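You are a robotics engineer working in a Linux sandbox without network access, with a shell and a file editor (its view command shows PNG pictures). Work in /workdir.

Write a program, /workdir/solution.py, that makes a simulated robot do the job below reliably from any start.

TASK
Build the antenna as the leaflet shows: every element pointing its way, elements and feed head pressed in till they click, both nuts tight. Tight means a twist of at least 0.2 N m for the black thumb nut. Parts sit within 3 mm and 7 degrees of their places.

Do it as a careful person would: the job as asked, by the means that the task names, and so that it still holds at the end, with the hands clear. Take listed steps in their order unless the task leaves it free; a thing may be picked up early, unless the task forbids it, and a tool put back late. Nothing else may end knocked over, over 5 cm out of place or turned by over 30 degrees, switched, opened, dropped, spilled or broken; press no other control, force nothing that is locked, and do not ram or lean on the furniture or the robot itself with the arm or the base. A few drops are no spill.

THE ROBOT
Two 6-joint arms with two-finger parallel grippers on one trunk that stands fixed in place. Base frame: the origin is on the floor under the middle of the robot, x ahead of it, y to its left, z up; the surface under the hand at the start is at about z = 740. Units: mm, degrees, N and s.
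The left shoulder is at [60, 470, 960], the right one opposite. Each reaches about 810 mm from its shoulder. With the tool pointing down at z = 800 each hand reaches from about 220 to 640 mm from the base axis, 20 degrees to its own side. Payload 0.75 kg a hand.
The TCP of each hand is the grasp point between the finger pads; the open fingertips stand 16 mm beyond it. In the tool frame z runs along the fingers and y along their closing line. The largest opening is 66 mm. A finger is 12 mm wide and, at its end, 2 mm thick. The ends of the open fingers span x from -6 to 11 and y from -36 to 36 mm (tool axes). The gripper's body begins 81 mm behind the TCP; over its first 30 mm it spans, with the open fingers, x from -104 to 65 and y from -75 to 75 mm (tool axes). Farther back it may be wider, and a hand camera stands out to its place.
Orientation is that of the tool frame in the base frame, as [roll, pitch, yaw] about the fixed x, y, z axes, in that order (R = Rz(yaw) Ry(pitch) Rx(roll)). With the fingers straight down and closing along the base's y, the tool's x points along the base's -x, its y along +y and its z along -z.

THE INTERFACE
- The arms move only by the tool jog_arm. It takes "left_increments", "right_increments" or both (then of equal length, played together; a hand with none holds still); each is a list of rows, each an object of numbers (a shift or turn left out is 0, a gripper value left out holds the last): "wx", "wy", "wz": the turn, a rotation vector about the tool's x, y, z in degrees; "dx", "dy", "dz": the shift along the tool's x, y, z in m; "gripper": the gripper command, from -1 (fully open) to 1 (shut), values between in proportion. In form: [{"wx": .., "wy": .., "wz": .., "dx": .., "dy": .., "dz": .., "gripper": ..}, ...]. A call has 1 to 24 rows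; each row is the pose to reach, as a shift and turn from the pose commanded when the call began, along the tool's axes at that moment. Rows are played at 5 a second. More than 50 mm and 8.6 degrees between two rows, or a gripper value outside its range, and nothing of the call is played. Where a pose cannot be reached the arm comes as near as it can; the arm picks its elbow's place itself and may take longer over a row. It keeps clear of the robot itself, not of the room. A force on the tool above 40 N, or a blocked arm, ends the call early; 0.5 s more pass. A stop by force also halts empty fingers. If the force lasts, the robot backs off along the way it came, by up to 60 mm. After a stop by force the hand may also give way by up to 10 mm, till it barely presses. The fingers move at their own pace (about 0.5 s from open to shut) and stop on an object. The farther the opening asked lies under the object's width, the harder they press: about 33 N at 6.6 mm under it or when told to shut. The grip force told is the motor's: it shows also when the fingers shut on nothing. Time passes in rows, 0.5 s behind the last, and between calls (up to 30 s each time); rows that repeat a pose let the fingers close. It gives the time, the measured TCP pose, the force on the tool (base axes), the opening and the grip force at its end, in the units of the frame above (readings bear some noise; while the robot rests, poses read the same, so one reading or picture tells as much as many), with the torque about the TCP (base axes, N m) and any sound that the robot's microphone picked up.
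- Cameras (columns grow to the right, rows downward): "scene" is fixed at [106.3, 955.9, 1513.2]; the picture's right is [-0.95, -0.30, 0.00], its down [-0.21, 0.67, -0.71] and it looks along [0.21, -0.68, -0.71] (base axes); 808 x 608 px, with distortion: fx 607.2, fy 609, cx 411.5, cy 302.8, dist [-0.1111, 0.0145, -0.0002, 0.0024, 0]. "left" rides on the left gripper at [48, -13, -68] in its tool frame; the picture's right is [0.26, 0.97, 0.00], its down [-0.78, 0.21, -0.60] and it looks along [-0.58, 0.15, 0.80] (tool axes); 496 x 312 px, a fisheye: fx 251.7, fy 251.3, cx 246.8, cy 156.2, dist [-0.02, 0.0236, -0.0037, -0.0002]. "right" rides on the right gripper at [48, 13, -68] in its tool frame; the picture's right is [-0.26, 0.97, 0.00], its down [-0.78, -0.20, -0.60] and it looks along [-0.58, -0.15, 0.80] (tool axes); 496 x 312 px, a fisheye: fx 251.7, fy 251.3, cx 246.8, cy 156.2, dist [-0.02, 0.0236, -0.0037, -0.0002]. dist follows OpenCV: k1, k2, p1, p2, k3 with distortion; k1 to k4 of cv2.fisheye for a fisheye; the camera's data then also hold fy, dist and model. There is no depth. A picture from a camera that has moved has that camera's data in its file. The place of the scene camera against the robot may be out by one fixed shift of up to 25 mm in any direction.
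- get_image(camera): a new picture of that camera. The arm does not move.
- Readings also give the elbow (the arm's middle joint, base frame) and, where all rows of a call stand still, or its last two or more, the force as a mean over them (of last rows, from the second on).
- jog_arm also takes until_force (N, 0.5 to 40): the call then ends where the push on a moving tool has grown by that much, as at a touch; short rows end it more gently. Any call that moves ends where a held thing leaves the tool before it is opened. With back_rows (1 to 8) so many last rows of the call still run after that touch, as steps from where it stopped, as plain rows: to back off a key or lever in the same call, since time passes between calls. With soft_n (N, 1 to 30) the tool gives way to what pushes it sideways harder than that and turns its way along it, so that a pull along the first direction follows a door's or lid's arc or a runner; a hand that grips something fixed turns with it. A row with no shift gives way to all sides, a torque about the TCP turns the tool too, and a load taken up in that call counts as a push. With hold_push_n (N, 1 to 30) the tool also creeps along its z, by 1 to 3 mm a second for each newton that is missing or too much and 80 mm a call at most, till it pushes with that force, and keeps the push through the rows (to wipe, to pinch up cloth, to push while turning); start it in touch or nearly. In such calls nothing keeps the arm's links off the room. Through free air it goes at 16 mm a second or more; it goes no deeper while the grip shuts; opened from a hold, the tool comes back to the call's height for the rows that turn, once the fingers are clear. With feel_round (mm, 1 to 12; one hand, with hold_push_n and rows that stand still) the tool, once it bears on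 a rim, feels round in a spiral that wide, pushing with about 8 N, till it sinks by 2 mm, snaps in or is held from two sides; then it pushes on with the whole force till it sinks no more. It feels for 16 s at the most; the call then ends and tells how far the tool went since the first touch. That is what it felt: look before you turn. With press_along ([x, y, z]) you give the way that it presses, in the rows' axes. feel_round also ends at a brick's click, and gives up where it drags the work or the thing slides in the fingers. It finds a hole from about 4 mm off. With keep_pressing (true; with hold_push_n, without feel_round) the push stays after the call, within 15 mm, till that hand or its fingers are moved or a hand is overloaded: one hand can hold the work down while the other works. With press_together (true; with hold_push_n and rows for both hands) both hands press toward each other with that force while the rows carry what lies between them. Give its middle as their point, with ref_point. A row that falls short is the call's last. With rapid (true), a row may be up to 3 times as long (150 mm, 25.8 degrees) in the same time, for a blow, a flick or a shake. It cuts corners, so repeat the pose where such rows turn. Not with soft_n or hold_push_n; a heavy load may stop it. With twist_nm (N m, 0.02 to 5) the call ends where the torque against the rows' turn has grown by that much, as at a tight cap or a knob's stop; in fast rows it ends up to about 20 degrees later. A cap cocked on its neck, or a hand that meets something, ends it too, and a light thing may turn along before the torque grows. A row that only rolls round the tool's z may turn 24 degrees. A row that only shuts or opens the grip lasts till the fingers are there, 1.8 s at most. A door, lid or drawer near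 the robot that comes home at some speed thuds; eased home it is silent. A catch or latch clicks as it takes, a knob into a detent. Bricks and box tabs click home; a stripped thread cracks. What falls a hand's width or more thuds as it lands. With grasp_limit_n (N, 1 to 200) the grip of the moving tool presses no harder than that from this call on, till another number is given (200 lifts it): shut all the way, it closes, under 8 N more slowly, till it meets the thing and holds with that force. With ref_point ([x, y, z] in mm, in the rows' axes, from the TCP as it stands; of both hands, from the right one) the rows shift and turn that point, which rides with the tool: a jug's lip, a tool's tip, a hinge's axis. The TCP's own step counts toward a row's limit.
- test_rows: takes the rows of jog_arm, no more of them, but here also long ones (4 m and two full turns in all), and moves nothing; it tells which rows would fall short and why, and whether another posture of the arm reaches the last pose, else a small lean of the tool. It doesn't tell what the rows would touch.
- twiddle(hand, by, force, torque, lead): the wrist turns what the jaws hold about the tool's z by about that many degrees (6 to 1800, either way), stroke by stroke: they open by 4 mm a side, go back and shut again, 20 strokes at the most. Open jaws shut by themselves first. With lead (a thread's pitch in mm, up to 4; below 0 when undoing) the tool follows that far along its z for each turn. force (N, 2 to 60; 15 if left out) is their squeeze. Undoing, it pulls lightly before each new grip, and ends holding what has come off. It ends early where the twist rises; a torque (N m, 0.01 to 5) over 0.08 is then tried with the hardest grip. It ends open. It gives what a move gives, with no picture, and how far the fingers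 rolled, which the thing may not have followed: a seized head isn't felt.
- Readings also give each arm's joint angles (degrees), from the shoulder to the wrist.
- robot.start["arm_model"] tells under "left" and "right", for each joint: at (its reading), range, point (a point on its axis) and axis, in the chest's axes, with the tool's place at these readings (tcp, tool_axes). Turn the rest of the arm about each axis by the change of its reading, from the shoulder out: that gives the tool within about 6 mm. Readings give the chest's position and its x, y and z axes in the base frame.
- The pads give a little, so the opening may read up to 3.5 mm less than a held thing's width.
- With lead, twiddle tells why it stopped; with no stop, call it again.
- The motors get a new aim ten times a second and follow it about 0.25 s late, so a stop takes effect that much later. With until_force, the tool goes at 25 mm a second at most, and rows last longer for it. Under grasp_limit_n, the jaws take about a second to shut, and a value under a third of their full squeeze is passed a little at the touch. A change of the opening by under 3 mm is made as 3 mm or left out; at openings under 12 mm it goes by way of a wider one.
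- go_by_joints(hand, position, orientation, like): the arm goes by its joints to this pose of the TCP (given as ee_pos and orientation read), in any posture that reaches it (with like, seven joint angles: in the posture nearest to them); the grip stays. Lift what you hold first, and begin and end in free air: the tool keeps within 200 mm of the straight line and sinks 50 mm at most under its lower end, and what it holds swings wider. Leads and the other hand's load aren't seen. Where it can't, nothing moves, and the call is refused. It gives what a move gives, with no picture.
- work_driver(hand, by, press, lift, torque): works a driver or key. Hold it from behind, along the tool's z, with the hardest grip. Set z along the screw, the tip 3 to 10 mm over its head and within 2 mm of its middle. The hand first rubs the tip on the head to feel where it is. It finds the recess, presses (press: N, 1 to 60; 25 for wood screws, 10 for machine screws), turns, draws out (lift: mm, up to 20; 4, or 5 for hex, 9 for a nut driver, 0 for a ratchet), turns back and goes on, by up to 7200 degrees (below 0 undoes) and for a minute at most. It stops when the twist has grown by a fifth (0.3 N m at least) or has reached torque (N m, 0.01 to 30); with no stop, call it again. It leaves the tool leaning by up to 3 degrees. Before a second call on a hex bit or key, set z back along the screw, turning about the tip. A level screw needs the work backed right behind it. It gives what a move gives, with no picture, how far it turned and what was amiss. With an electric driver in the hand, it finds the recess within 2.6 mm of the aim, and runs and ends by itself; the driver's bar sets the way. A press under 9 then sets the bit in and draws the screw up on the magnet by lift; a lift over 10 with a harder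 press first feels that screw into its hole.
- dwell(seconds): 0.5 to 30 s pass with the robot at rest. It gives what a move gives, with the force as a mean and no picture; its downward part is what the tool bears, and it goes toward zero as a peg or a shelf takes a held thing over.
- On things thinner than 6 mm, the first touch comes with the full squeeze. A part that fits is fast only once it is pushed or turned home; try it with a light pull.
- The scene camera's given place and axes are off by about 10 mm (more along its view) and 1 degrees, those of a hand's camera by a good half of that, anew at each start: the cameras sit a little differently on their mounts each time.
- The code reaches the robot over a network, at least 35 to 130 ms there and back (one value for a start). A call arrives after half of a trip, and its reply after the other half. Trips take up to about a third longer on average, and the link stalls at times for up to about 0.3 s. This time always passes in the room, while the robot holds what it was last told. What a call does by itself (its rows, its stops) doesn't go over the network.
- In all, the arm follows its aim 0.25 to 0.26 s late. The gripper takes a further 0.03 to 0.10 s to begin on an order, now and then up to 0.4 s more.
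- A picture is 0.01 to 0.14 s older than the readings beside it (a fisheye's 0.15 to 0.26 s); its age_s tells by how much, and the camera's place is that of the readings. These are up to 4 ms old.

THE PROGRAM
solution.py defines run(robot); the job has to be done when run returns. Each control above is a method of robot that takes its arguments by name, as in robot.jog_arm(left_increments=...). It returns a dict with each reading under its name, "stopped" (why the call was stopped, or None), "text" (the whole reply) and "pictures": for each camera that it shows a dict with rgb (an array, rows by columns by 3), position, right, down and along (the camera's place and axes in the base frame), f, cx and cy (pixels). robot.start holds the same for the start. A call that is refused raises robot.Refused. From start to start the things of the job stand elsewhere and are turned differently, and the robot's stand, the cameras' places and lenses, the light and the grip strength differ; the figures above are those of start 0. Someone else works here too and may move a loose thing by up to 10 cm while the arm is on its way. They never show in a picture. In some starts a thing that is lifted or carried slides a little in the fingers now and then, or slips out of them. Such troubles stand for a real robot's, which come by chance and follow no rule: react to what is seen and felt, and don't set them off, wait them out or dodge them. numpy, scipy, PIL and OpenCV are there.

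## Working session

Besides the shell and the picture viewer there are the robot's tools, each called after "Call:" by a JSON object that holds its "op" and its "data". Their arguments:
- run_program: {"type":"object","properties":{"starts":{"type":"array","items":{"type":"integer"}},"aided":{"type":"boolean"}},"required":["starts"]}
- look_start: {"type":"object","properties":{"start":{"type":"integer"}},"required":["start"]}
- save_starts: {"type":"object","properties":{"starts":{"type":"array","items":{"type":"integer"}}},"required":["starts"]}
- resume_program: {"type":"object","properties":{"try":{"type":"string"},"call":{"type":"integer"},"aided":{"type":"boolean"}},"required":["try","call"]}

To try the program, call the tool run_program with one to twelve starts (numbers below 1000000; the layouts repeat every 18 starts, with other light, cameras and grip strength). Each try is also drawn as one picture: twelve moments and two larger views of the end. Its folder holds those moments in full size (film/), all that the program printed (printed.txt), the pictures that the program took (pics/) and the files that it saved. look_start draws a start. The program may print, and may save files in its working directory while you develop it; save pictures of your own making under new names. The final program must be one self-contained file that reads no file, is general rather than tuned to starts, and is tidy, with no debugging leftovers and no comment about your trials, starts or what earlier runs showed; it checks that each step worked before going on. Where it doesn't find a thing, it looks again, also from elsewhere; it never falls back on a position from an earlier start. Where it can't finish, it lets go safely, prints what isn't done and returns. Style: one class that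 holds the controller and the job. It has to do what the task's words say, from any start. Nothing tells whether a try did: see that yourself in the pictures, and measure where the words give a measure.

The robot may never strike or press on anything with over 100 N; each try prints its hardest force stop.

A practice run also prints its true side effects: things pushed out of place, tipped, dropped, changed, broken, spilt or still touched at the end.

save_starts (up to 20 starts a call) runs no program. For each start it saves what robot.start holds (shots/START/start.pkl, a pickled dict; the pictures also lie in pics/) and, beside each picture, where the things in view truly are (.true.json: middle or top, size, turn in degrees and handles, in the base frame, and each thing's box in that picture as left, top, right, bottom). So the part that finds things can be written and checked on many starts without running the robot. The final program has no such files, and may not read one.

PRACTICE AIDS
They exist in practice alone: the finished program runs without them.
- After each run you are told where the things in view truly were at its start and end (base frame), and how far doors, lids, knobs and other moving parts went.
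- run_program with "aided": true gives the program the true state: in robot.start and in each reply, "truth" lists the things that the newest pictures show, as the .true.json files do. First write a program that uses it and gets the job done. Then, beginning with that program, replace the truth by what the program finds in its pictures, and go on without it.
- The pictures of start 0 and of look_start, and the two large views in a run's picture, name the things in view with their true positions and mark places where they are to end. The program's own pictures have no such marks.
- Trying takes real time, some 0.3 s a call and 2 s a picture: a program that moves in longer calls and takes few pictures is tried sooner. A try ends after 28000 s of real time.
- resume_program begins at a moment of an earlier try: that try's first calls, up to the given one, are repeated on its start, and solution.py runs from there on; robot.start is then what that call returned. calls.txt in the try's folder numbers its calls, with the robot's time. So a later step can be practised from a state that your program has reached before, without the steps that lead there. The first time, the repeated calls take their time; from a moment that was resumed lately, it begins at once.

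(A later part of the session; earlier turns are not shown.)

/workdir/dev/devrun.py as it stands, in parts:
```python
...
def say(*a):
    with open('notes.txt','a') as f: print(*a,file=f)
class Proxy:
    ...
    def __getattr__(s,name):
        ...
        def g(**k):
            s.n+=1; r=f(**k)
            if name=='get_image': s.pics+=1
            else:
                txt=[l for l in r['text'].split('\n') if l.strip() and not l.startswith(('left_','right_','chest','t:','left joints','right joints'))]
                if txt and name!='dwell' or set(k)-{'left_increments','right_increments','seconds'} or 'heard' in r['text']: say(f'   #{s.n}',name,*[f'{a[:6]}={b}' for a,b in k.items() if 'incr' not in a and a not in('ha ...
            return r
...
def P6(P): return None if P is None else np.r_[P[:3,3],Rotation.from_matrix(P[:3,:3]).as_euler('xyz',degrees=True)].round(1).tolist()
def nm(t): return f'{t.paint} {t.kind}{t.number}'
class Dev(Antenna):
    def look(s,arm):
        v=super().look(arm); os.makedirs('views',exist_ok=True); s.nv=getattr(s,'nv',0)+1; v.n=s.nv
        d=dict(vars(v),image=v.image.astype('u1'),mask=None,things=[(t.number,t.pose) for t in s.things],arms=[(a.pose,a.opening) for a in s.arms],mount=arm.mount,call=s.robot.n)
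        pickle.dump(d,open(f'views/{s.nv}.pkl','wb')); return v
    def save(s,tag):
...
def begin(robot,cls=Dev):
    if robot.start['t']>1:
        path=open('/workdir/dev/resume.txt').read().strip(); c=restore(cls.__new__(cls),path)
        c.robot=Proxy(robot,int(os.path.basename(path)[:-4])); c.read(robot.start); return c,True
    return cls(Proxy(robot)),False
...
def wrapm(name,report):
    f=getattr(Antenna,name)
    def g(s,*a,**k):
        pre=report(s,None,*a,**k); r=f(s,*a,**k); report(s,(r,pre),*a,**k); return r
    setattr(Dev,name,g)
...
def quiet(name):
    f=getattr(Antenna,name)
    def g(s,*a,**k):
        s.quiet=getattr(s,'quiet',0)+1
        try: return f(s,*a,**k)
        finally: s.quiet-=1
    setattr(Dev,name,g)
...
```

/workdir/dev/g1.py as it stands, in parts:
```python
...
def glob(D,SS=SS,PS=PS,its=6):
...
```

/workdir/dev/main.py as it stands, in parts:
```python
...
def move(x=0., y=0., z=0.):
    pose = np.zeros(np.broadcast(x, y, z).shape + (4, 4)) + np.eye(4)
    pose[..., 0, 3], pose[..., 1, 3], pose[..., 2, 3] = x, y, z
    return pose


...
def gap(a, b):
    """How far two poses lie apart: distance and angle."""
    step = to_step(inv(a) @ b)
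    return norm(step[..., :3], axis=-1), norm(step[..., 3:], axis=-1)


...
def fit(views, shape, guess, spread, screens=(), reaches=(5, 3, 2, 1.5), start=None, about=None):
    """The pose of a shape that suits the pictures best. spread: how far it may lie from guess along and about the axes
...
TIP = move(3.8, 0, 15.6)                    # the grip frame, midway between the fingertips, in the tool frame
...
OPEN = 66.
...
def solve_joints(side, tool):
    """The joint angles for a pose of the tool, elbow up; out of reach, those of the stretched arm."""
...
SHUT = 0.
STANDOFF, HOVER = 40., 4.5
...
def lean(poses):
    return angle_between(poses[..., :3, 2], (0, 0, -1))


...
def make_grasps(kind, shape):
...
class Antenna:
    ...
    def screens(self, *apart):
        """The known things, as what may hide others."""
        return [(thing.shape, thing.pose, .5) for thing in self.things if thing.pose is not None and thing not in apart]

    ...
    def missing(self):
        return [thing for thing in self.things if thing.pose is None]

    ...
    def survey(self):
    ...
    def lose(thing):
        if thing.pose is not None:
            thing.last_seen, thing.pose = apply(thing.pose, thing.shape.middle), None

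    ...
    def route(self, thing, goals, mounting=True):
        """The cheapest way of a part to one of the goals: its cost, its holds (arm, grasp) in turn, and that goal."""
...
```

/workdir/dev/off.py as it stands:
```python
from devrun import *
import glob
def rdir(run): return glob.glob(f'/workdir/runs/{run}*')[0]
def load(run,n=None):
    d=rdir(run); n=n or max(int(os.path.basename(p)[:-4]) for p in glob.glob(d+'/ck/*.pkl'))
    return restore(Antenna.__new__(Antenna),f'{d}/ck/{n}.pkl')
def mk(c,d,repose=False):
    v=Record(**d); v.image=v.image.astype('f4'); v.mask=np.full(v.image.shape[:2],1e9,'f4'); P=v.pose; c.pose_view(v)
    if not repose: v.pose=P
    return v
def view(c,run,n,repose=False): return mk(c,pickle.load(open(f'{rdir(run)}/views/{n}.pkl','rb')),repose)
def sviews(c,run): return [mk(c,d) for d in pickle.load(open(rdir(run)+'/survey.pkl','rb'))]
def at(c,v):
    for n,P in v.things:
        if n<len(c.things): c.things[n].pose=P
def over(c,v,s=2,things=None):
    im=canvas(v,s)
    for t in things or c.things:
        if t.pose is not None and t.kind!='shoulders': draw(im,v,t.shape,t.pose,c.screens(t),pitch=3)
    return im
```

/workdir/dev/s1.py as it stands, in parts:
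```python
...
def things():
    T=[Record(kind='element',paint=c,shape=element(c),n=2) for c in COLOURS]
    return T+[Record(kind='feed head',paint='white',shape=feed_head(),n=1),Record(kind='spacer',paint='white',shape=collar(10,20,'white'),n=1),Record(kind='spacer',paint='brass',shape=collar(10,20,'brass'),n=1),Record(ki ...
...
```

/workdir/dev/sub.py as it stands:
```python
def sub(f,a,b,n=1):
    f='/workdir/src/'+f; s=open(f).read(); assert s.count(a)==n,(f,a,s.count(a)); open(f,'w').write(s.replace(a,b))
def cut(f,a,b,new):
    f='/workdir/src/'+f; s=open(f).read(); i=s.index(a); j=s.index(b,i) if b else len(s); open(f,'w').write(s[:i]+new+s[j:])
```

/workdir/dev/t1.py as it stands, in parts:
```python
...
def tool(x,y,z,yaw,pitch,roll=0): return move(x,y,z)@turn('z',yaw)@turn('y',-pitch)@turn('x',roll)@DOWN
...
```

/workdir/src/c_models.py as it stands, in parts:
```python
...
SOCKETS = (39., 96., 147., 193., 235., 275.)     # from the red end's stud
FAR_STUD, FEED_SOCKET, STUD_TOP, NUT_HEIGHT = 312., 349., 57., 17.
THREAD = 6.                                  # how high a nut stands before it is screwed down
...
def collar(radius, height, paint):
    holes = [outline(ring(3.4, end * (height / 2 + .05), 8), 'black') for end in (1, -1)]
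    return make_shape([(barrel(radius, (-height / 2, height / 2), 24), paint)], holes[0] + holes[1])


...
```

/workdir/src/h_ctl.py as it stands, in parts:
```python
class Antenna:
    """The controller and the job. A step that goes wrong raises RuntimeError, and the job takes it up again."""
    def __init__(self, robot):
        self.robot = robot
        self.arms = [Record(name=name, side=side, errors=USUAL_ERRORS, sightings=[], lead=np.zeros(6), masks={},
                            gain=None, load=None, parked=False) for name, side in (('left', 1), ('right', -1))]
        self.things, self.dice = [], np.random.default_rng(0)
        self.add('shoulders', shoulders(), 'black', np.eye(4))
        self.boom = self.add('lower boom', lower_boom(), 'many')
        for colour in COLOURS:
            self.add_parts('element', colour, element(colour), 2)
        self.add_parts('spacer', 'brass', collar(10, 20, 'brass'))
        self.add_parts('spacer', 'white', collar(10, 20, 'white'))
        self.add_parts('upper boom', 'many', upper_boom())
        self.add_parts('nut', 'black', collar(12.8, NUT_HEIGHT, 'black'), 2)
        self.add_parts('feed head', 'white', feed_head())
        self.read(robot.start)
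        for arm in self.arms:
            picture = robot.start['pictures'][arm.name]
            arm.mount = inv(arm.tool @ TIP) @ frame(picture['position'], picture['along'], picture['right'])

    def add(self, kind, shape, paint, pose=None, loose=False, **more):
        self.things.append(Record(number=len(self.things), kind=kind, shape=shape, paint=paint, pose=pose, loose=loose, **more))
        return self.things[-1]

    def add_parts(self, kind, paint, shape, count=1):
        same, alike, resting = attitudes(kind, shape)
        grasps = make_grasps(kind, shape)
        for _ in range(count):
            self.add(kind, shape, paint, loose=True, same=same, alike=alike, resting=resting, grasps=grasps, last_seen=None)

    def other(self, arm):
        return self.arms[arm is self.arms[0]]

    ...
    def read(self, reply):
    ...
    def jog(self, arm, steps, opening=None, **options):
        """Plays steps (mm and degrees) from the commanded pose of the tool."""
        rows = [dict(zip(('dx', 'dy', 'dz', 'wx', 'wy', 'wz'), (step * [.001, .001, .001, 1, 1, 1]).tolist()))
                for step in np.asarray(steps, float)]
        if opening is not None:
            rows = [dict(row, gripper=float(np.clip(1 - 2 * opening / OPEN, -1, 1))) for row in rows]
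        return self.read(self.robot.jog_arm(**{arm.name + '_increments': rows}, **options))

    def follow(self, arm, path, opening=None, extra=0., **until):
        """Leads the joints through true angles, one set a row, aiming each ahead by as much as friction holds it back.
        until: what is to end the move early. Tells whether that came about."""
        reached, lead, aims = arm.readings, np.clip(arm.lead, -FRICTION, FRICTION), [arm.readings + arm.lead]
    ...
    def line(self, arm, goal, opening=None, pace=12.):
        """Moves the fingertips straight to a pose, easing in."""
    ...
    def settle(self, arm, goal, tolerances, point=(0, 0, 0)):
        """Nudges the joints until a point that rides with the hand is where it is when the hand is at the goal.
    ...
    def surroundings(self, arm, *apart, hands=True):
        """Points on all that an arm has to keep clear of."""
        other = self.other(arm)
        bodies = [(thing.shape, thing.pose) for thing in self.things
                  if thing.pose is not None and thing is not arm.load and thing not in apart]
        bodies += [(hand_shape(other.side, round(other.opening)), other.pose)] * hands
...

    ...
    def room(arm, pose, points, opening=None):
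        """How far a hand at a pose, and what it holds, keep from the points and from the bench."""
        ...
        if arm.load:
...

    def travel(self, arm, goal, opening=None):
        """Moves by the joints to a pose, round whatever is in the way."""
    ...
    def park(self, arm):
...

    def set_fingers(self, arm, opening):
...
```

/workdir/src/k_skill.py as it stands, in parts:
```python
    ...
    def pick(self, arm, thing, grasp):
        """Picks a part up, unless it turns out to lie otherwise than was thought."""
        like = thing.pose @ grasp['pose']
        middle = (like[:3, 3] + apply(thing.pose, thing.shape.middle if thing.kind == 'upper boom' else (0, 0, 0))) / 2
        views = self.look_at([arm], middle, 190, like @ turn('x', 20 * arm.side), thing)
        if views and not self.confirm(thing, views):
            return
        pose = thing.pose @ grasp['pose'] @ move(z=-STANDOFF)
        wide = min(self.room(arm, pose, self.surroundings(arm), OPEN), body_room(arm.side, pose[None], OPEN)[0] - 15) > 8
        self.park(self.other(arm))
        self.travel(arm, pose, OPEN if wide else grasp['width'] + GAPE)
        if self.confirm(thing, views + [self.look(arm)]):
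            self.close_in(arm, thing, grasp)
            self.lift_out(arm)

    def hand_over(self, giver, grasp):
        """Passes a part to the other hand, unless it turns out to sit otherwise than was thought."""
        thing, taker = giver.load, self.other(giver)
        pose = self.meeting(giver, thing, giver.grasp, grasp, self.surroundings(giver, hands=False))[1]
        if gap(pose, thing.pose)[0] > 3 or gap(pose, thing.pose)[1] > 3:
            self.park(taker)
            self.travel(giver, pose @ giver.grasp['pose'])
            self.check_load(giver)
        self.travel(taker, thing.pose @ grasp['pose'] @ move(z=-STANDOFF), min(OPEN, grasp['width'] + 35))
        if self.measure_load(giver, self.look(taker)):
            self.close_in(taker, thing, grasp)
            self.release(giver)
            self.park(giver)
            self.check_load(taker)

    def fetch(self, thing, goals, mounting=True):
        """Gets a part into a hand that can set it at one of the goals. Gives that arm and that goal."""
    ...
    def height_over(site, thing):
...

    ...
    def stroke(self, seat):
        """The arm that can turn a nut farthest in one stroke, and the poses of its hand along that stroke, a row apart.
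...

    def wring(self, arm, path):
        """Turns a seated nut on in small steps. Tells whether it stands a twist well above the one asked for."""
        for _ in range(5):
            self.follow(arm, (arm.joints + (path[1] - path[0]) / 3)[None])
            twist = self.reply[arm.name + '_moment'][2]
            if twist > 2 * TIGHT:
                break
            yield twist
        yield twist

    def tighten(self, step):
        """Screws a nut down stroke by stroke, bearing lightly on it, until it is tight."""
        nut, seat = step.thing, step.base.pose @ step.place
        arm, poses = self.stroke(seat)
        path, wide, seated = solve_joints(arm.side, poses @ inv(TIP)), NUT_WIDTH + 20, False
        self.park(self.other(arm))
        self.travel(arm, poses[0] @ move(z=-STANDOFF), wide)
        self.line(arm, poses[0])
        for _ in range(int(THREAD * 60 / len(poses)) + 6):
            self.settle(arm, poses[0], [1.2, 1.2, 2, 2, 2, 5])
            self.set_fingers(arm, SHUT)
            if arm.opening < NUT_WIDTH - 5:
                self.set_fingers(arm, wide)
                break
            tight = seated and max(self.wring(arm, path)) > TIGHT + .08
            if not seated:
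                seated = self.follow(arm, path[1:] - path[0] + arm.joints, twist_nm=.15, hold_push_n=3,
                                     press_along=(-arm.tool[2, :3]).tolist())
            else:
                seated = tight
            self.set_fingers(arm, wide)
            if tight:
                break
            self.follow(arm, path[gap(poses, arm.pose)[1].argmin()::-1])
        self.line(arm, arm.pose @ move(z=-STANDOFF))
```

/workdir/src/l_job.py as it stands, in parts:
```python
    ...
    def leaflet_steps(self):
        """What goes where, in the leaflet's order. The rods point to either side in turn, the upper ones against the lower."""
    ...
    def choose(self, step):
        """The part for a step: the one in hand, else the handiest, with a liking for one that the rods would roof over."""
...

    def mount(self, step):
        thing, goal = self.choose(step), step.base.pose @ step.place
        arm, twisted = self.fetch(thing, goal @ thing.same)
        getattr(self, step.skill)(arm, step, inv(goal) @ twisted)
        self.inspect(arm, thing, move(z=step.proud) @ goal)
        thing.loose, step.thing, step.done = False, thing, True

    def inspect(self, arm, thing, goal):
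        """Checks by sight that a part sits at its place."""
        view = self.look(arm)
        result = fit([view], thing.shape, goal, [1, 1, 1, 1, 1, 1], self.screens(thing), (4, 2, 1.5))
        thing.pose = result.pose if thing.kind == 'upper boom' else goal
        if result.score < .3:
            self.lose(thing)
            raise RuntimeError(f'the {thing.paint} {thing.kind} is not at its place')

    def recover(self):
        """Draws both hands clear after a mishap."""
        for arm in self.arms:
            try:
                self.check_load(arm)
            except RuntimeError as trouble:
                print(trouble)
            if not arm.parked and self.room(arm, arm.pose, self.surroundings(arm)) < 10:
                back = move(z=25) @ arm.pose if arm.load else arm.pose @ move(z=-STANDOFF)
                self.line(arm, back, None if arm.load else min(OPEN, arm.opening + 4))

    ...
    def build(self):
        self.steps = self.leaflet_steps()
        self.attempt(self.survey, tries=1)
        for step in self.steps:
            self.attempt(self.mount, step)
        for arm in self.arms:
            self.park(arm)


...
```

```bash
cd /workdir/dev; python3 - <<'E'
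from sub import *
cut('k_skill.py','    def wring(',None,'''    def wring(self, arm, path):
        """Turns a seated nut on in small steps, until the pads slip on it. Gives the hardest twist that was read."""
        twists = []
        for _ in range(5):
            self.follow(arm, (arm.joints + (path[1] - path[0]) / 3)[None])
            twists.append(self.reply[arm.name + '_moment'][2])
        return max(twists)

    def tighten(self, step):
        """Screws a nut down stroke by stroke, bearing lightly on it, until it is seen to be down and felt to be tight."""
        nut, seat = step.thing, step.base.pose @ step.place
        arm, poses = self.stroke(seat)
        path, idling, seated, tight = solve_joints(arm.side, poses @ inv(TIP)), [], False, False
        self.park(self.other(arm))
        self.travel(arm, poses[0] @ move(z=-STANDOFF), NUT_WIDTH + 20)
        self.line(arm, poses[0])
        for _ in range(int(THREAD * 60 / len(poses)) + 8):
            self.settle(arm, poses[0], [1.2, 1.2, 2, 2, 2, 5])
            self.set_fingers(arm, SHUT)
            gone = arm.opening < NUT_WIDTH - 5
            if seated:
                seated, tight = False, self.wring(arm, path) - np.median(idling or [.1]) > TIGHT
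            elif not gone:
                seated = self.follow(arm, path[1:] - path[0] + arm.joints, twist_nm=.15, hold_push_n=3,
                                     press_along=(-arm.tool[2, :3]).tolist())
                idling += [self.reply[arm.name + '_moment'][2]] * (not seated)
            self.set_fingers(arm, NUT_WIDTH + 20)
            self.follow(arm, path[gap(poses, arm.pose)[1].argmin()::-1])
            if tight:
                nut.pose = fit([self.look(arm)], nut.shape, seat, [1, 1, 3, 1, 1, 1], self.screens(nut), (6, 4, 2, 1.5)).pose
                tight = self.height_over(seat, nut) < 1.6
            if tight or gone:
                break
        self.line(arm, arm.pose @ move(z=-STANDOFF))
        if gone:
            nut.loose = True
            self.lose(nut)
        if gone or not tight:
            raise RuntimeError('the nut has come off its stud' if gone else 'the nut is not tight')
''')
sub('c_models.py',"FAR_STUD, FEED_SOCKET, STUD_TOP, NUT_HEIGHT = 312., 349., 57., 17.","FAR_STUD, FEED_SOCKET, STUD_TOP = 312., 349., 57.\nNUT_WIDTH, NUT_HEIGHT, TIGHT = 25.6, 17., .2")
sub('h_ctl.py',"collar(12.8, NUT_HEIGHT","collar(NUT_WIDTH / 2, NUT_HEIGHT")
sub('h_ctl.py',"""        return self.read(self.robot.jog_arm(**{arm.name + '_increments': rows}, **options))
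""","""        try:
            return self.read(self.robot.jog_arm(**{arm.name + '_increments': rows}, **options))
        except self.robot.Refused as refusal:
            raise RuntimeError(f'a move of the {arm.name} arm was refused: {refusal}') from refusal
""")
sub('h_ctl.py',"""        grasps = make_grasps(kind, shape)
        for _ in range(count):
            self.add(kind, shape, paint, loose=True, same=same, alike=alike, resting=resting, grasps=grasps, last_seen=None)
""","""        for _ in range(count):
            self.add(kind, shape, paint, loose=True, same=same, alike=alike, resting=resting, grasps=make_grasps(kind, shape),
                     last_seen=None)
""")
sub('h_ctl.py',"self.things, self.dice = [], np.random.default_rng(0)","self.things, self.tried, self.dice = [], None, np.random.default_rng(0)")
sub('k_skill.py','''        """Picks a part up, unless it turns out to lie otherwise than was thought."""
        like =''','''        """Picks a part up, unless it turns out to lie otherwise than was thought."""
        self.tried, like = (thing, grasp),''')
sub('k_skill.py','''        thing, taker = giver.load, self.other(giver)
        pose = self.meeting''','''        thing, taker, self.tried = giver.load, self.other(giver), (giver.load, grasp)
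        pose = self.meeting''')
cut('l_job.py','    def mount(','    def inspect(','''    def mount(self, step):
        thing, goal = self.choose(step), step.base.pose @ step.place
        arm, twisted = self.fetch(thing, goal @ thing.same)
        getattr(self, step.skill)(arm, step, inv(goal) @ twisted)
        self.inspect(arm, thing, move(z=step.proud) @ goal)
        thing.loose, step.thing = False, thing

    def carry_out(self, step):
        if step.thing is None or step.thing.loose:
            self.mount(step)
        if step.kind == 'nut':
            self.tighten(step)
        step.done = True

''')
cut('l_job.py','    def recover(',None,'''    def recover(self, count):
        """Draws both hands clear after a mishap, and sees to it that the next try goes another way."""
        if self.tried:
            (thing, grasp), self.tried = self.tried, None
            far, turned = gap(thing.grasps['pose'], grasp['pose'])
            thing.grasps['cost'] += 3 * ((far < 12) & (turned < 25))
        for arm in self.arms:
            if arm.load and count % 2:
                arm.grasp['firm'] = False
            self.manage(self.check_load, arm)
            if not arm.parked and self.room(arm, arm.pose, self.surroundings(arm)) < 10:
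                back = move(z=25) @ arm.pose if arm.load else arm.pose @ move(z=-STANDOFF)
                self.manage(self.line, arm, back, None if arm.load else min(OPEN, arm.opening + 4))

    @staticmethod
    def manage(action, *arguments):
        """Tells whether an action went well; if not, prints why."""
        try:
            action(*arguments)
            return True
        except (RuntimeError, ValueError) as trouble:
            print(trouble)
            return False

    def attempt(self, action, *arguments, tries=10):
        for count in range(tries):
            if self.manage(action, *arguments):
                return True
            self.recover(count)
        return False

    def stand_down(self):
        """Lays down what a hand still holds, and takes both hands away."""
        for arm in self.arms:
            if arm.load and not self.attempt(self.relocate, arm.load, lambda: 0., tries=3):
                print(f'the {arm.name} hand finds no place to lay its part down')
        for arm in self.arms:
            self.attempt(self.park, arm, tries=3)

    def build(self):
        if self.attempt(self.survey, tries=2):
            for step in self.steps:
                if not self.attempt(self.carry_out, step):
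                    break
        self.stand_down()
        undone = [f'{step.paint} {step.kind}' for step in self.steps if not step.done]
        print('Not done: ' + ', '.join(undone) if undone else 'The antenna is built.')


def run(robot):
    Antenna(robot).build()
''')
sub('h_ctl.py',"        self.read(robot.start)\n","        self.steps = self.leaflet_steps()\n        self.read(robot.start)\n")
E
python3 build.py
python3 - <<'E'
s=open('/workdir/dev/devrun.py').read()
s=s.replace("'left joints','right joints'))]","'left joints','right joints','stops so far'))]")
s=s.replace("if txt and name!='dwell' or set(k)-{'left_increments','right_increments','seconds'} or","if txt and name!='dwell' or 'hold_push_n' in k and 'twist_nm' not in k or")
s+='''
def r_wring(s,o,a,p):
    if o: say('   wring',o[0])
def r_tighten(s,o,step):
    if o: say('   tight h %.1f'%s.height_over(step.base.pose@step.place,step.thing))
def r_stroke(s,o,seat):
    if o: say('   stroke',o[0][0].name,len(o[0][1]),lean(o[0][1][0]).round())
def r_carry(s,o,step):
    if o: s.save(f'step {s.steps.index(step)} {step.paint} {step.kind}')
def r_survey(s,o):
    if o: say(P6(s.boom.pose),[len(a.sightings) for a in s.arms],[t.kind for t in s.things[23:]],'missing',[nm(t) for t in s.missing()]); s.save('survey')
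def r_reloc(s,o,t,p):
    if not o: say('  relocate',nm(t),P6(t.pose))
def r_search(s,o,t,*a):
    say('  search',nm(t),*([P6(t.pose)] if o else ['...']))
for n,r in dict(wring=r_wring,tighten=r_tighten,stroke=r_stroke,carry_out=r_carry,survey=r_survey,search=r_search).items(): wrapm(n,r)
quiet('relocate'); _rl=Dev.relocate
def _reloc(s,t,p): say('  relocate',nm(t),P6(t.pose)); return _rl(s,t,p)
Dev.relocate=_reloc
def _manage(action,*a):
    try: action(*a); return True
    except (RuntimeError,ValueError) as e:
        say('!!',e if isinstance(e,RuntimeError) else traceback.format_exc()); return False
Dev.manage=staticmethod(_manage)
'''
open('/workdir/dev/devrun.py','w').write(s)
E
cat > t4.py <<'E'
from devrun import *
STOP=int(open('/workdir/dev/stop.txt').read())
def run(robot):
    c,resumed=begin(robot)
    try:
        if STOP==0: c.survey(); return
        c.steps=c.steps[:STOP]
        c.build()
    except Exception: say(traceback.format_exc())
E
echo 0 > stop.txt; sed -i 's/t5/t4/' ../solution.py; python3 -c "import t4"
```

```text
(no output)
```

Call:
{"op": "run_program", "data": {"starts": [0,1,2,3,4,5,6,7,8]}}

```text
start 0: the program ran to its end; ended at 197 s after 100 calls; force stops 0; side effects: none; picture: runs/028_start0/film.png
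truly, at the start (base frame, mm): upper boom middle [268.0, 174.0, 758.0], turned -90.0 degrees; red antenna element middle [568.0, 428.0, 747.0], turned 74.0 degrees; red antenna element middle [595.0, -278.0, 747.0], turned -4.0 degrees; orange antenna element middle [579.0, 236.0, 747.0], turned 180.0 degrees; orange antenna element middle [404.0, -77.0, 761.0], turned 89.0 degrees; yellow antenna element middle [206.0, 367.0, 747.0], turned -98.0 degrees; yellow antenna element middle [494.0, 118.0, 752.0], turned -75.0 degrees; green antenna element middle [369.0, 593.0, 747.0], turned -87.0 degrees; green antenna element middle [431.0, -7.0, 747.0], turned -158.0 degrees; blue antenna element middle [543.0, 315.0, 747.0], turned 141.0 degrees; blue antenna element middle [315.0, -173.0, 747.0], turned -91.0 degrees; purple antenna element middle [248.0, 598.0, 748.0], turned -170.0 degrees; purple antenna element middle [589.0, 21.0, 748.0], turned -87.0 degrees; brass spacer middle [258.0, 646.0, 750.0], turned -179.0 degrees; white spacer middle [352.0, 327.0, 750.0], turned 5.0 degrees; black thumb nut middle [260.0, -161.0, 756.0], turned 130.0 degrees
truly, at the end (base frame, mm): upper boom middle [268.0, 174.0, 758.0], turned -90.0 degrees; red antenna element middle [568.0, 428.0, 747.0], turned 74.0 degrees; red antenna element middle [595.0, -278.0, 747.0], turned -4.0 degrees; orange antenna element middle [579.0, 236.0, 747.0], turned 180.0 degrees; orange antenna element middle [404.0, -77.0, 761.0], turned 89.0 degrees; yellow antenna element middle [206.0, 367.0, 747.0], turned -98.0 degrees; green antenna element middle [369.0, 593.0, 747.0], turned -87.0 degrees; green antenna element middle [431.0, -7.0, 747.0], turned -158.0 degrees; blue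 antenna element middle [543.0, 315.0, 747.0], turned 141.0 degrees; blue antenna element middle [315.0, -173.0, 747.0], turned -91.0 degrees; purple antenna element middle [248.0, 598.0, 748.0], turned -170.0 degrees; purple antenna element middle [589.0, 21.0, 748.0], turned -87.0 degrees; brass spacer middle [258.0, 646.0, 750.0], turned -179.0 degrees; white spacer middle [352.0, 327.0, 750.0], turned 5.0 degrees; black thumb nut middle [260.0, -161.0, 756.0], turned 130.0 degrees; black thumb nut middle [398.0, -213.0, 748.0], turned 118.0 degrees

start 1: the program ran to its end; ended at 189 s after 100 calls; force stops 0; side effects: none; picture: runs/028_start1/film.png
truly, at the start (base frame, mm): upper boom middle [253.0, 264.0, 758.0], turned -94.0 degrees; red antenna element middle [391.0, 365.0, 747.0], turned 81.0 degrees; red antenna element middle [580.0, 53.0, 747.0], turned 6.0 degrees; orange antenna element middle [545.0, 524.0, 747.0], turned 91.0 degrees; orange antenna element middle [514.0, 143.0, 747.0], turned 86.0 degrees; yellow antenna element middle [410.0, 787.0, 747.0], turned 161.0 degrees; yellow antenna element middle [611.0, -137.0, 747.0], turned -28.0 degrees; green antenna element middle [353.0, 501.0, 747.0], turned 13.0 degrees; green antenna element middle [343.0, 64.0, 747.0], turned 154.0 degrees; blue antenna element middle [705.0, 652.0, 747.0], turned 109.0 degrees; blue antenna element middle [275.0, -145.0, 747.0], turned -9.0 degrees; purple antenna element middle [604.0, 679.0, 748.0], turned -140.0 degrees; purple antenna element middle [587.0, 163.0, 748.0], turned -160.0 degrees; brass spacer middle [590.0, 421.0, 750.0], turned -57.0 degrees; white spacer middle [570.0, 342.0, 750.0], turned 159.0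 degrees; black thumb nut middle [440.0, 87.0, 748.0], turned -77.0 degrees
truly, at the end (base frame, mm): upper boom middle [253.0, 264.0, 758.0], turned -94.0 degrees; red antenna element middle [391.0, 365.0, 747.0], turned 81.0 degrees; red antenna element middle [580.0, 53.0, 747.0], turned 6.0 degrees; orange antenna element middle [545.0, 524.0, 747.0], turned 91.0 degrees; orange antenna element middle [514.0, 143.0, 747.0], turned 86.0 degrees; yellow antenna element middle [410.0, 787.0, 747.0], turned 161.0 degrees; yellow antenna element middle [611.0, -137.0, 747.0], turned -28.0 degrees; green antenna element middle [353.0, 501.0, 747.0], turned 13.0 degrees; green antenna element middle [343.0, 64.0, 747.0], turned 154.0 degrees; blue antenna element middle [705.0, 652.0, 747.0], turned 109.0 degrees; blue antenna element middle [275.0, -145.0, 747.0], turned -9.0 degrees; purple antenna element middle [604.0, 679.0, 748.0], turned -140.0 degrees; purple antenna element middle [587.0, 163.0, 748.0], turned -160.0 degrees; brass spacer middle [590.0, 421.0, 750.0], turned -57.0 degrees; white spacer middle [570.0, 342.0, 750.0], turned 159.0 degrees; black thumb nut middle [440.0, 87.0, 748.0], turned -77.0 degrees

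start 2: the program ran to its end; ended at 188 s after 100 calls; force stops 0; side effects: none; picture: runs/028_start2/film.png
truly, at the start (base frame, mm): upper boom middle [426.0, 198.0, 758.0], turned 177.0 degrees; red antenna element middle [668.0, 585.0, 747.0], turned 72.0 degrees; red antenna element middle [311.0, -206.0, 747.0], turned -179.0 degrees; orange antenna element middle [397.0, 458.0, 761.0], turned 90.0 degrees; orange antenna element middle [331.0, -19.0, 761.0], turned 83.0 degrees; yellow antenna element middle [472.0, 348.0, 752.0], turned 86.0 degrees; yellow antenna element middle [569.0, 76.0, 747.0], turned -155.0 degrees; green antenna element middle [389.0, 684.0, 747.0], turned 67.0 degrees; green antenna element middle [328.0, -303.0, 747.0], turned -12.0 degrees; blue antenna element middle [594.0, 281.0, 747.0], turned -99.0 degrees; blue antenna element middle [580.0, -35.0, 747.0], turned -128.0 degrees; purple antenna element middle [602.0, 408.0, 748.0], turned -56.0 degrees; purple antenna element middle [648.0, -148.0, 748.0], turned -24.0 degrees; brass spacer middle [384.0, 513.0, 750.0], turned 78.0 degrees; white spacer middle [283.0, 338.0, 750.0], turned -104.0 degrees; black thumb nut middle [576.0, -236.0, 748.0], turned 167.0 degrees
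truly, at the end (base frame, mm): upper boom middle [426.0, 198.0, 758.0], turned 177.0 degrees; red antenna element middle [668.0, 585.0, 747.0], turned 72.0 degrees; red antenna element middle [311.0, -206.0, 747.0], turned -179.0 degrees; orange antenna element middle [397.0, 458.0, 761.0], turned 90.0 degrees; orange antenna element middle [331.0, -19.0, 761.0], turned 83.0 degrees; yellow antenna element middle [472.0, 348.0, 752.0], turned 86.0 degrees; yellow antenna element middle [569.0, 76.0, 747.0], turned -155.0 degrees; green antenna element middle [389.0, 684.0, 747.0], turned 67.0 degrees; green antenna element middle [328.0, -303.0, 747.0], turned -12.0 degrees; blue antenna element middle [594.0, 281.0, 747.0], turned -99.0 degrees; blue antenna element middle [580.0, -35.0, 747.0], turned -128.0 degrees; purple antenna element middle [602.0, 408.0, 748.0], turned -56.0 degrees; purple antenna element middle [648.0, -148.0, 748.0], turned -24.0 degrees; brass spacer middle [384.0, 513.0, 750.0], turned 78.0 degrees; white spacer middle [283.0, 338.0, 750.0], turned -104.0 degrees; black thumb nut middle [576.0, -236.0, 748.0], turned 167.0 degrees

start 3: the program ran to its end; ended at 186 s after 100 calls; force stops 0; side effects: none; picture: runs/028_start3/film.png
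truly, at the start (base frame, mm): upper boom middle [296.0, 211.0, 750.0], turned 90.0 degrees; red antenna element middle [511.0, 422.0, 747.0], turned -18.0 degrees; red antenna element middle [585.0, -113.0, 747.0], turned -13.0 degrees; orange antenna element middle [388.0, 221.0, 751.0], turned 108.0 degrees; orange antenna element middle [318.0, -284.0, 747.0], turned -78.0 degrees; yellow antenna element middle [575.0, 238.0, 747.0], turned -55.0 degrees; yellow antenna element middle [547.0, 29.0, 747.0], turned 156.0 degrees; green antenna element middle [282.0, 645.0, 747.0], turned 171.0 degrees; green antenna element middle [637.0, -243.0, 747.0], turned 168.0 degrees; blue antenna element middle [567.0, 576.0, 747.0], turned -100.0 degrees; blue antenna element middle [269.0, -24.0, 753.0], turned 103.0 degrees; purple antenna element middle [333.0, 468.0, 761.0], turned -119.0 degrees; purple antenna element middle [336.0, -151.0, 748.0], turned -163.0 degrees; brass spacer middle [327.0, 229.0, 750.0], turned -158.0 degrees; white spacer middle [643.0, 504.0, 750.0], turned 16.0 degrees; black thumb nut middle [227.0, 32.0, 748.0], turned -136.0 degrees
truly, at the end (base frame, mm): upper boom middle [296.0, 211.0, 750.0], turned 90.0 degrees; red antenna element middle [511.0, 422.0, 747.0], turned -18.0 degrees; red antenna element middle [585.0, -113.0, 747.0], turned -13.0 degrees; orange antenna element middle [388.0, 221.0, 751.0], turned 108.0 degrees; orange antenna element middle [318.0, -284.0, 747.0], turned -78.0 degrees; yellow antenna element middle [575.0, 238.0, 747.0], turned -55.0 degrees; yellow antenna element middle [547.0, 29.0, 747.0], turned 156.0 degrees; green antenna element middle [282.0, 645.0, 747.0], turned 171.0 degrees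; green antenna element middle [637.0, -243.0, 747.0], turned 168.0 degrees; blue antenna element middle [567.0, 576.0, 747.0], turned -100.0 degrees; blue antenna element middle [269.0, -24.0, 753.0], turned 103.0 degrees; purple antenna element middle [333.0, 468.0, 761.0], turned -119.0 degrees; purple antenna element middle [336.0, -151.0, 748.0], turned -163.0 degrees; brass spacer middle [327.0, 229.0, 750.0], turned -158.0 degrees; white spacer middle [643.0, 504.0, 750.0], turned 16.0 degrees; black thumb nut middle [227.0, 32.0, 748.0], turned -136.0 degrees

start 4: the program ran to its end; ended at 334 s after 190 calls; force stops 0; side effects: none; picture: runs/028_start4/film.png
truly, at the start (base frame, mm): upper boom middle [249.0, 164.0, 758.0], turned -88.0 degrees; red antenna element middle [432.0, 412.0, 747.0], turned -177.0 degrees; red antenna element middle [468.0, -253.0, 747.0], turned 164.0 degrees; orange antenna element middle [653.0, 560.0, 747.0], turned -106.0 degrees; orange antenna element middle [569.0, -106.0, 747.0], turned -24.0 degrees; yellow antenna element middle [589.0, 279.0, 747.0], turned 49.0 degrees; yellow antenna element middle [513.0, -175.0, 761.0], turned -90.0 degrees; green antenna element middle [551.0, 510.0, 747.0], turned -70.0 degrees; green antenna element middle [577.0, 80.0, 747.0], turned 50.0 degrees; blue antenna element middle [334.0, 548.0, 747.0], turned -67.0 degrees; blue antenna element middle [393.0, -5.0, 747.0], turned 72.0 degrees; purple antenna element middle [413.0, 659.0, 748.0], turned -153.0 degrees; purple antenna element middle [327.0, -178.0, 748.0], turned 76.0 degrees; brass spacer middle [200.0, 458.0, 750.0], turned -90.0 degrees; white spacer middle [351.0, 219.0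, 750.0], turned 168.0 degrees; black thumb nut middle [296.0, -23.0, 748.0], turned -79.0 degrees
truly, at the end (base frame, mm): upper boom middle [249.0, 164.0, 758.0], turned -88.0 degrees; red antenna element middle [432.0, 412.0, 747.0], turned -177.0 degrees; red antenna element middle [468.0, -253.0, 747.0], turned 164.0 degrees; orange antenna element middle [653.0, 560.0, 747.0], turned -106.0 degrees; orange antenna element middle [569.0, -106.0, 747.0], turned -24.0 degrees; yellow antenna element middle [513.0, -175.0, 761.0], turned -90.0 degrees; green antenna element middle [551.0, 510.0, 747.0], turned -70.0 degrees; green antenna element middle [577.0, 80.0, 747.0], turned 50.0 degrees; blue antenna element middle [334.0, 548.0, 747.0], turned -67.0 degrees; blue antenna element middle [393.0, -5.0, 747.0], turned 72.0 degrees; purple antenna element middle [413.0, 659.0, 748.0], turned -153.0 degrees; purple antenna element middle [327.0, -178.0, 748.0], turned 76.0 degrees; brass spacer middle [200.0, 458.0, 750.0], turned -90.0 degrees; white spacer middle [351.0, 219.0, 750.0], turned 168.0 degrees; black thumb nut middle [296.0, -23.0, 748.0], turned -79.0 degrees; black thumb nut middle [352.0, -106.0, 748.0], turned -59.0 degrees

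start 5: the program ran to its end; ended at 199 s after 100 calls; force stops 0; side effects: none; picture: runs/028_start5/film.png
truly, at the start (base frame, mm): upper boom middle [230.0, 169.0, 758.0], turned -84.0 degrees; red antenna element middle [601.0, 573.0, 747.0], turned 120.0 degrees; red antenna element middle [570.0, -71.0, 747.0], turned 21.0 degrees; orange antenna element middle [570.0, 448.0, 747.0], turned -4.0 degrees; orange antenna element middle [367.0, -75.0, 761.0], turned 90.0 degrees; yellow antenna element middle [559.0, 366.0, 747.0], turned -160.0 degrees; yellow antenna element middle [452.0, -1.0, 747.0], turned 160.0 degrees; green antenna element middle [325.0, 499.0, 747.0], turned -84.0 degrees; green antenna element middle [497.0, -275.0, 747.0], turned -71.0 degrees; blue antenna element middle [366.0, 184.0, 747.0], turned 17.0 degrees; blue antenna element middle [393.0, -296.0, 747.0], turned -122.0 degrees; purple antenna element middle [320.0, 373.0, 748.0], turned -4.0 degrees; purple antenna element middle [644.0, -202.0, 748.0], turned -13.0 degrees; brass spacer middle [377.0, 536.0, 750.0], turned 89.0 degrees; white spacer middle [291.0, 247.0, 750.0], turned -79.0 degrees; black thumb nut middle [202.0, -134.0, 748.0], turned -94.0 degrees
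truly, at the end (base frame, mm): upper boom middle [230.0, 169.0, 758.0], turned -84.0 degrees; red antenna element middle [601.0, 573.0, 747.0], turned 120.0 degrees; red antenna element middle [570.0, -71.0, 747.0], turned 21.0 degrees; orange antenna element middle [570.0, 448.0, 747.0], turned -4.0 degrees; orange antenna element middle [367.0, -75.0, 761.0], turned 90.0 degrees; yellow antenna element middle [559.0, 366.0, 747.0], turned -160.0 degrees; yellow antenna element middle [452.0, -1.0, 747.0], turned 160.0 degrees; green antenna element middle [325.0, 499.0, 747.0], turned -84.0 degrees; green antenna element middle [497.0, -275.0, 747.0], turned -71.0 degrees; blue antenna element middle [366.0, 184.0, 747.0], turned 17.0 degrees; blue antenna element middle [393.0, -296.0, 747.0], turned -122.0 degrees; purple antenna element middle [320.0, 373.0, 748.0], turned -4.0 degrees; purple antenna element middle [644.0, -202.0, 748.0], turned -13.0 degrees; brass spacer middle [377.0, 536.0, 750.0], turned 89.0 degrees; white spacer middle [291.0, 247.0, 750.0], turned -79.0 degrees; black thumb nut middle [202.0, -134.0, 748.0], turned -94.0 degrees

start 6: the program ran to its end; ended at 197 s after 101 calls; force stops 0; side effects: none; picture: runs/028_start6/film.png
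truly, at the start (base frame, mm): upper boom middle [239.0, 223.0, 758.0], turned -86.0 degrees; red antenna element middle [363.0, 594.0, 747.0], turned 86.0 degrees; red antenna element middle [622.0, -69.0, 760.0], turned -90.0 degrees; orange antenna element middle [397.0, 205.0, 747.0], turned 92.0 degrees; orange antenna element middle [581.0, 185.0, 747.0], turned -59.0 degrees; yellow antenna element middle [562.0, 372.0, 747.0], turned 40.0 degrees; yellow antenna element middle [341.0, -144.0, 751.0], turned -78.0 degrees; green antenna element middle [335.0, 233.0, 747.0], turned -111.0 degrees; green antenna element middle [407.0, 81.0, 752.0], turned 133.0 degrees; blue antenna element middle [593.0, 492.0, 747.0], turned -95.0 degrees; blue antenna element middle [482.0, 101.0, 752.0], turned 0.0 degrees; purple antenna element middle [276.0, 620.0, 748.0], turned 97.0 degrees; purple antenna element middle [590.0, 30.0, 748.0], turned -113.0 degrees; brass spacer middle [324.0, 381.0, 750.0], turned 89.0 degrees; white spacer middle [306.0, 446.0, 750.0], turned 37.0 degrees; black thumb nut middle [423.0, -97.0, 748.0], turned -23.0 degrees
truly, at the end (base frame, mm): upper boom middle [239.0, 223.0, 758.0], turned -86.0 degrees; red antenna element middle [363.0, 594.0, 747.0], turned 86.0 degrees; red antenna element middle [622.0, -69.0, 760.0], turned -90.0 degrees; orange antenna element middle [397.0, 205.0, 747.0], turned 92.0 degrees; orange antenna element middle [581.0, 185.0, 747.0], turned -59.0 degrees; yellow antenna element middle [562.0, 372.0, 747.0], turned 40.0 degrees; yellow antenna element middle [341.0, -144.0, 751.0], turned -78.0 degrees; green antenna element middle [335.0, 233.0, 747.0], turned -111.0 degrees; green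 antenna element middle [407.0, 81.0, 752.0], turned 133.0 degrees; blue antenna element middle [593.0, 492.0, 747.0], turned -95.0 degrees; purple antenna element middle [276.0, 620.0, 748.0], turned 97.0 degrees; purple antenna element middle [590.0, 30.0, 748.0], turned -113.0 degrees; brass spacer middle [324.0, 381.0, 750.0], turned 89.0 degrees; white spacer middle [306.0, 446.0, 750.0], turned 37.0 degrees; black thumb nut middle [423.0, -97.0, 748.0], turned -23.0 degrees; black thumb nut middle [327.0, -260.0, 748.0], turned -46.0 degrees

start 7: the program ran to its end; ended at 197 s after 100 calls; force stops 0; side effects: none; picture: runs/028_start7/film.png
truly, at the start (base frame, mm): upper boom middle [230.0, 69.0, 758.0], turned -90.0 degrees; red antenna element middle [536.0, 475.0, 760.0], turned -90.0 degrees; red antenna element middle [520.0, -77.0, 747.0], turned -177.0 degrees; orange antenna element middle [336.0, 251.0, 747.0], turned -48.0 degrees; orange antenna element middle [573.0, 129.0, 747.0], turned 99.0 degrees; yellow antenna element middle [513.0, 425.0, 761.0], turned -90.0 degrees; yellow antenna element middle [356.0, -107.0, 747.0], turned -180.0 degrees; green antenna element middle [546.0, 287.0, 747.0], turned 93.0 degrees; green antenna element middle [478.0, -250.0, 762.0], turned -88.0 degrees; blue antenna element middle [462.0, 564.0, 747.0], turned -14.0 degrees; blue antenna element middle [557.0, -200.0, 747.0], turned -175.0 degrees; purple antenna element middle [362.0, 553.0, 748.0], turned 53.0 degrees; purple antenna element middle [576.0, -141.0, 748.0], turned 3.0 degrees; brass spacer middle [230.0, 415.0, 750.0], turned -76.0 degrees; white spacer middle [327.0, 414.0, 758.0], turned 115.0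 degrees; black thumb nut middle [370.0, 68.0, 748.0], turned -106.0 degrees
truly, at the end (base frame, mm): upper boom middle [230.0, 69.0, 758.0], turned -90.0 degrees; red antenna element middle [536.0, 475.0, 760.0], turned -90.0 degrees; red antenna element middle [520.0, -77.0, 747.0], turned -177.0 degrees; orange antenna element middle [336.0, 251.0, 747.0], turned -48.0 degrees; orange antenna element middle [573.0, 129.0, 747.0], turned 99.0 degrees; yellow antenna element middle [513.0, 425.0, 761.0], turned -90.0 degrees; yellow antenna element middle [356.0, -107.0, 747.0], turned -180.0 degrees; green antenna element middle [546.0, 287.0, 747.0], turned 93.0 degrees; green antenna element middle [478.0, -250.0, 762.0], turned -88.0 degrees; blue antenna element middle [462.0, 564.0, 747.0], turned -14.0 degrees; blue antenna element middle [557.0, -200.0, 747.0], turned -175.0 degrees; purple antenna element middle [362.0, 553.0, 748.0], turned 53.0 degrees; purple antenna element middle [576.0, -141.0, 748.0], turned 3.0 degrees; brass spacer middle [230.0, 415.0, 750.0], turned -76.0 degrees; white spacer middle [327.0, 414.0, 758.0], turned 115.0 degrees; black thumb nut middle [370.0, 68.0, 748.0], turned -106.0 degrees

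start 8: the program ran to its end; ended at 182 s after 100 calls; force stops 0; side effects: none; picture: runs/028_start8/film.png
truly, at the start (base frame, mm): upper boom middle [300.0, 120.0, 758.0], turned -90.0 degrees; red antenna element middle [431.0, 576.0, 747.0], turned -6.0 degrees; red antenna element middle [586.0, -125.0, 760.0], turned -90.0 degrees; orange antenna element middle [382.0, 127.0, 747.0], turned -88.0 degrees; orange antenna element middle [381.0, -311.0, 747.0], turned -95.0 degrees; yellow antenna element middle [385.0, 245.0, 747.0], turned -124.0 degrees; yellow antenna element middle [521.0, -310.0, 747.0], turned -46.0 degrees; green antenna element middle [570.0, 626.0, 747.0], turned 48.0 degrees; green antenna element middle [609.0, 144.0, 747.0], turned 46.0 degrees; blue antenna element middle [407.0, 436.0, 747.0], turned 57.0 degrees; blue antenna element middle [551.0, 19.0, 752.0], turned 44.0 degrees; purple antenna element middle [608.0, 250.0, 748.0], turned 133.0 degrees; purple antenna element middle [657.0, -263.0, 748.0], turned 52.0 degrees; brass spacer middle [344.0, 342.0, 750.0], turned -19.0 degrees; white spacer middle [446.0, 75.0, 750.0], turned 130.0 degrees; black thumb nut middle [638.0, -72.0, 748.0], turned -29.0 degrees
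truly, at the end (base frame, mm): upper boom middle [300.0, 120.0, 758.0], turned -90.0 degrees; red antenna element middle [431.0, 576.0, 747.0], turned -6.0 degrees; red antenna element middle [586.0, -125.0, 760.0], turned -90.0 degrees; orange antenna element middle [382.0, 127.0, 747.0], turned -88.0 degrees; orange antenna element middle [381.0, -311.0, 747.0], turned -95.0 degrees; yellow antenna element middle [385.0, 245.0, 747.0], turned -124.0 degrees; yellow antenna element middle [521.0, -310.0, 747.0], turned -46.0 degrees; green antenna element middle [570.0, 626.0, 747.0], turned 48.0 degrees; green antenna element middle [609.0, 144.0, 747.0], turned 46.0 degrees; blue antenna element middle [407.0, 436.0, 747.0], turned 57.0 degrees; blue antenna element middle [551.0, 19.0, 752.0], turned 44.0 degrees; purple antenna element middle [608.0, 250.0, 748.0], turned 133.0 degrees; purple antenna element middle [657.0, -263.0, 748.0], turned 52.0 degrees; brass spacer middle [344.0, 342.0, 750.0], turned -19.0 degrees; white spacer middle [446.0, 75.0, 750.0], turned 130.0 degrees; black thumb nut middle [638.0, -72.0, 748.0], turned -29.0 degrees
```

```bash
cd /workdir; for d in runs/028*; do echo $d; cut -c1-220 $d/notes.txt; done
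```

```text
runs/028_start0
[450.4, 364.8, 810.0, 0.0, 0.0, 0.2] [15, 8] ['rack', 'rack', 'holder', 'tray', 'tray', 'rest'] missing []
== ck 100 survey t=197 real=275 cpu=35 view=30
runs/028_start1
[443.6, 467.6, 810.0, 0.0, 0.0, 0.2] [16, 7] ['rack', 'rack', 'holder', 'tray', 'tray', 'rest'] missing []
== ck 100 survey t=189 real=275 cpu=37 view=30
runs/028_start2
[451.3, 361.5, 810.0, 0.0, 0.0, -0.3] [14, 8] ['rack', 'rack', 'holder', 'tray', 'tray', 'rest'] missing []
== ck 100 survey t=188 real=273 cpu=35 view=30
runs/028_start3
[451.6, 366.7, 810.0, 0.0, 0.0, 0.1] [14, 8] ['rack', 'rack', 'holder', 'tray', 'tray', 'rest'] missing []
== ck 100 survey t=186 real=254 cpu=34 view=30
runs/028_start4
[440.3, 366.8, 810.0, 0.0, 0.0, 0.3] [15, 8] ['rack', 'rack', 'holder', 'tray', 'tray'] missing ['yellow element7']
== ck 190 survey t=334 real=373 cpu=40 view=58
runs/028_start5
[447.0, 364.0, 810.0, 0.0, 0.0, 0.2] [14, 8] ['rack', 'rack', 'holder', 'tray', 'tray'] missing []
== ck 100 survey t=199 real=283 cpu=34 view=30
runs/028_start6
[448.5, 366.6, 810.0, 0.0, 0.0, 0.2] [15, 8] ['rack', 'rack', 'holder', 'tray', 'tray'] missing []
== ck 101 survey t=197 real=287 cpu=37 view=30
runs/028_start7
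[446.4, 261.2, 810.0, 0.0, 0.0, -0.2] [14, 5] ['rack', 'rack', 'holder', 'tray', 'tray', 'rest'] missing []
== ck 100 survey t=197 real=283 cpu=36 view=30
runs/028_start8
[507.2, 312.5, 810.0, 0.0, 0.0, -0.2] [14, 8] ['rack', 'rack', 'holder', 'tray', 'tray', 'rest'] missing []
== ck 100 survey t=182 real=261 cpu=33 view=30
```

```bash
cd /workdir/dev; export OMP_NUM_THREADS=1 OPENBLAS_NUM_THREADS=1; cat > dry.py <<'E'
from off import *
def first_ck(run): return min(int(os.path.basename(p)[:-4]) for p in glob.glob(rdir(run)+'/ck/*.pkl'))
def dry(run,upto=None,verbose=True):
    c=load(run,first_ck(run)); c.steps=c.leaflet_steps(); out=[]; t0=time.time()
    for i,step in enumerate(c.steps):
        t=c.choose(step); G=step.base.pose@step.place
        if i==upto: return c,step,t,G
        if t.pose is not None:
            r=c.route(t,G@t.same); out.append('%.0f/%d'%(r.cost,len(r.holds or []))+(' [%d %s %s]'%(i,nm(t),(t.pose[:3,3]-c.boom.pose[:3,3]*[1,1,0]).round().astype(int).tolist()) if r.cost>45 else ''))
        t.pose=G; t.loose=False
    print(run,'%.0fs'%(time.time()-t0),' '.join(out),flush=True)
if __name__=='__main__':
    for r in sys.argv[1:]: dry(r)
E
(python3 dry.py 028_start{0,1,2,3,4} > /tmp/d1.txt 2>&1 & python3 dry.py 028_start{5,6,7,8} > /tmp/d2.txt 2>&1; wait); cat /tmp/d1.txt /tmp/d2.txt
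python3 - <<'E'
import sys; sys.path.insert(0,'/workdir/dev')
from off import *
c=load('028_start4')
for t in c.things:
    if t.paint=='yellow' or t.number>19: print(nm(t),P6(t.pose))
E
```

```text
028_start0 11s 17/2 22/3 29/3 11/2 13/2 29/2 1/1 1/1 0/1 11/1 5/1 22/3 17/2 28/3 22/3 70/0 [15 blue element10 [114, -73, 750]] 24/3 8/1
028_start1 14s 24/3 24/3 18/2 21/3 12/2 30/3 3/1 38/3 5/1 6/1 14/1 27/3 22/3 22/3 17/2 31/3 24/3 70/0 [17 white feed head19 [79, -213, 751]]
028_start2 9s 15/2 2/1 28/3 11/2 15/2 26/3 0/1 2/1 29/3 4/1 5/1 25/3 5/1 34/3 21/3 70/0 [15 blue element11 [156, -54, 749]] 30/2 70/0 [17 white feed head19 [-91, -28, 751]]
028_start3 18s 21/2 20/3 22/3 13/2 15/2 17/2 9/1 3/1 20/2 3/1 5/1 23/3 12/2 70/0 [13 yellow element6 [138, -360, 750]] 22/3 22/3 11/1 70/0 [17 white feed head19 [-32, -56, 773]]
028_start4 11s 16/2 13/2 22/3 26/3 14/2 21/2 14/1 4/1 4/1 0/1 5/1 23/3 25/3 21/3 23/3 24/3 10/1
028_start5 12s 21/2 17/2 24/3 12/2 23/3 24/3 0/1 1/1 5/1 19/1 5/1 21/3 21/3 22/2 22/3 10/2 22/2 70/0 [17 white feed head19 [76, -163, 751]]
028_start6 13s 24/3 22/3 23/3 18/2 22/3 25/3 1/1 3/1 70/0 [8 many upper boom16 [-223, 32, 768]] 11/1 6/1 70/0 [11 red element2 [104, -433, 771]] 70/0 [12 orange element5 [107, -126, 750]] 10/2 25/3 70/0 [15 blue element10 [49, -236, 751]] 70/0 [16 purple element12 [157, -313, 750]] 70/0 [17 white feed head19 [89, -84, 751]]
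028_start7 16s 17/2 21/3 1/1 22/3 12/2 19/2 3/1 6/1 5/1 1/1 0/1 1/1 29/3 11/2 14/1 19/2 19/2 27/3
028_start8 9s 25/3 20/2 23/3 22/3 23/3 38/3 0/1 10/1 0/1 6/1 70/0 [10 black nut18 [137, -387, 749]] 70/0 [11 red element3 [14, -439, 771]] 12/2 12/2 70/0 [14 green element9 [77, -194, 750]] 70/0 [15 blue element10 [29, -318, 759]] 70/0 [16 purple element12 [121, -88, 750]] 16/1
yellow element6 [543.7, 250.9, 750.9, -90.0, 3.8, 49.1]
yellow element7 None
white stand20 [440.3, 366.8, 810.0, 0.0, 0.0, 0.3]
black base plate21 [440.3, 366.8, 810.0, 0.0, 0.0, 0.3]
many leaflet22 [651.1, 138.0, 740.0, 0.0, -1.6, -0.6]
white rack23 [438.0, -122.4, 761.8, -0.0, -0.1, 0.3]
white rack24 [434.4, 527.9, 761.2, 0.0, -0.0, 0.3]
white holder25 [321.9, 52.4, 757.6, -0.0, -0.0, 0.2]
wood tray26 [248.2, -113.7, 747.7, 0.0, 0.0, 0.4]
wood tray27 [237.7, 517.0, 747.4, -0.1, -0.0, 3.3]
```

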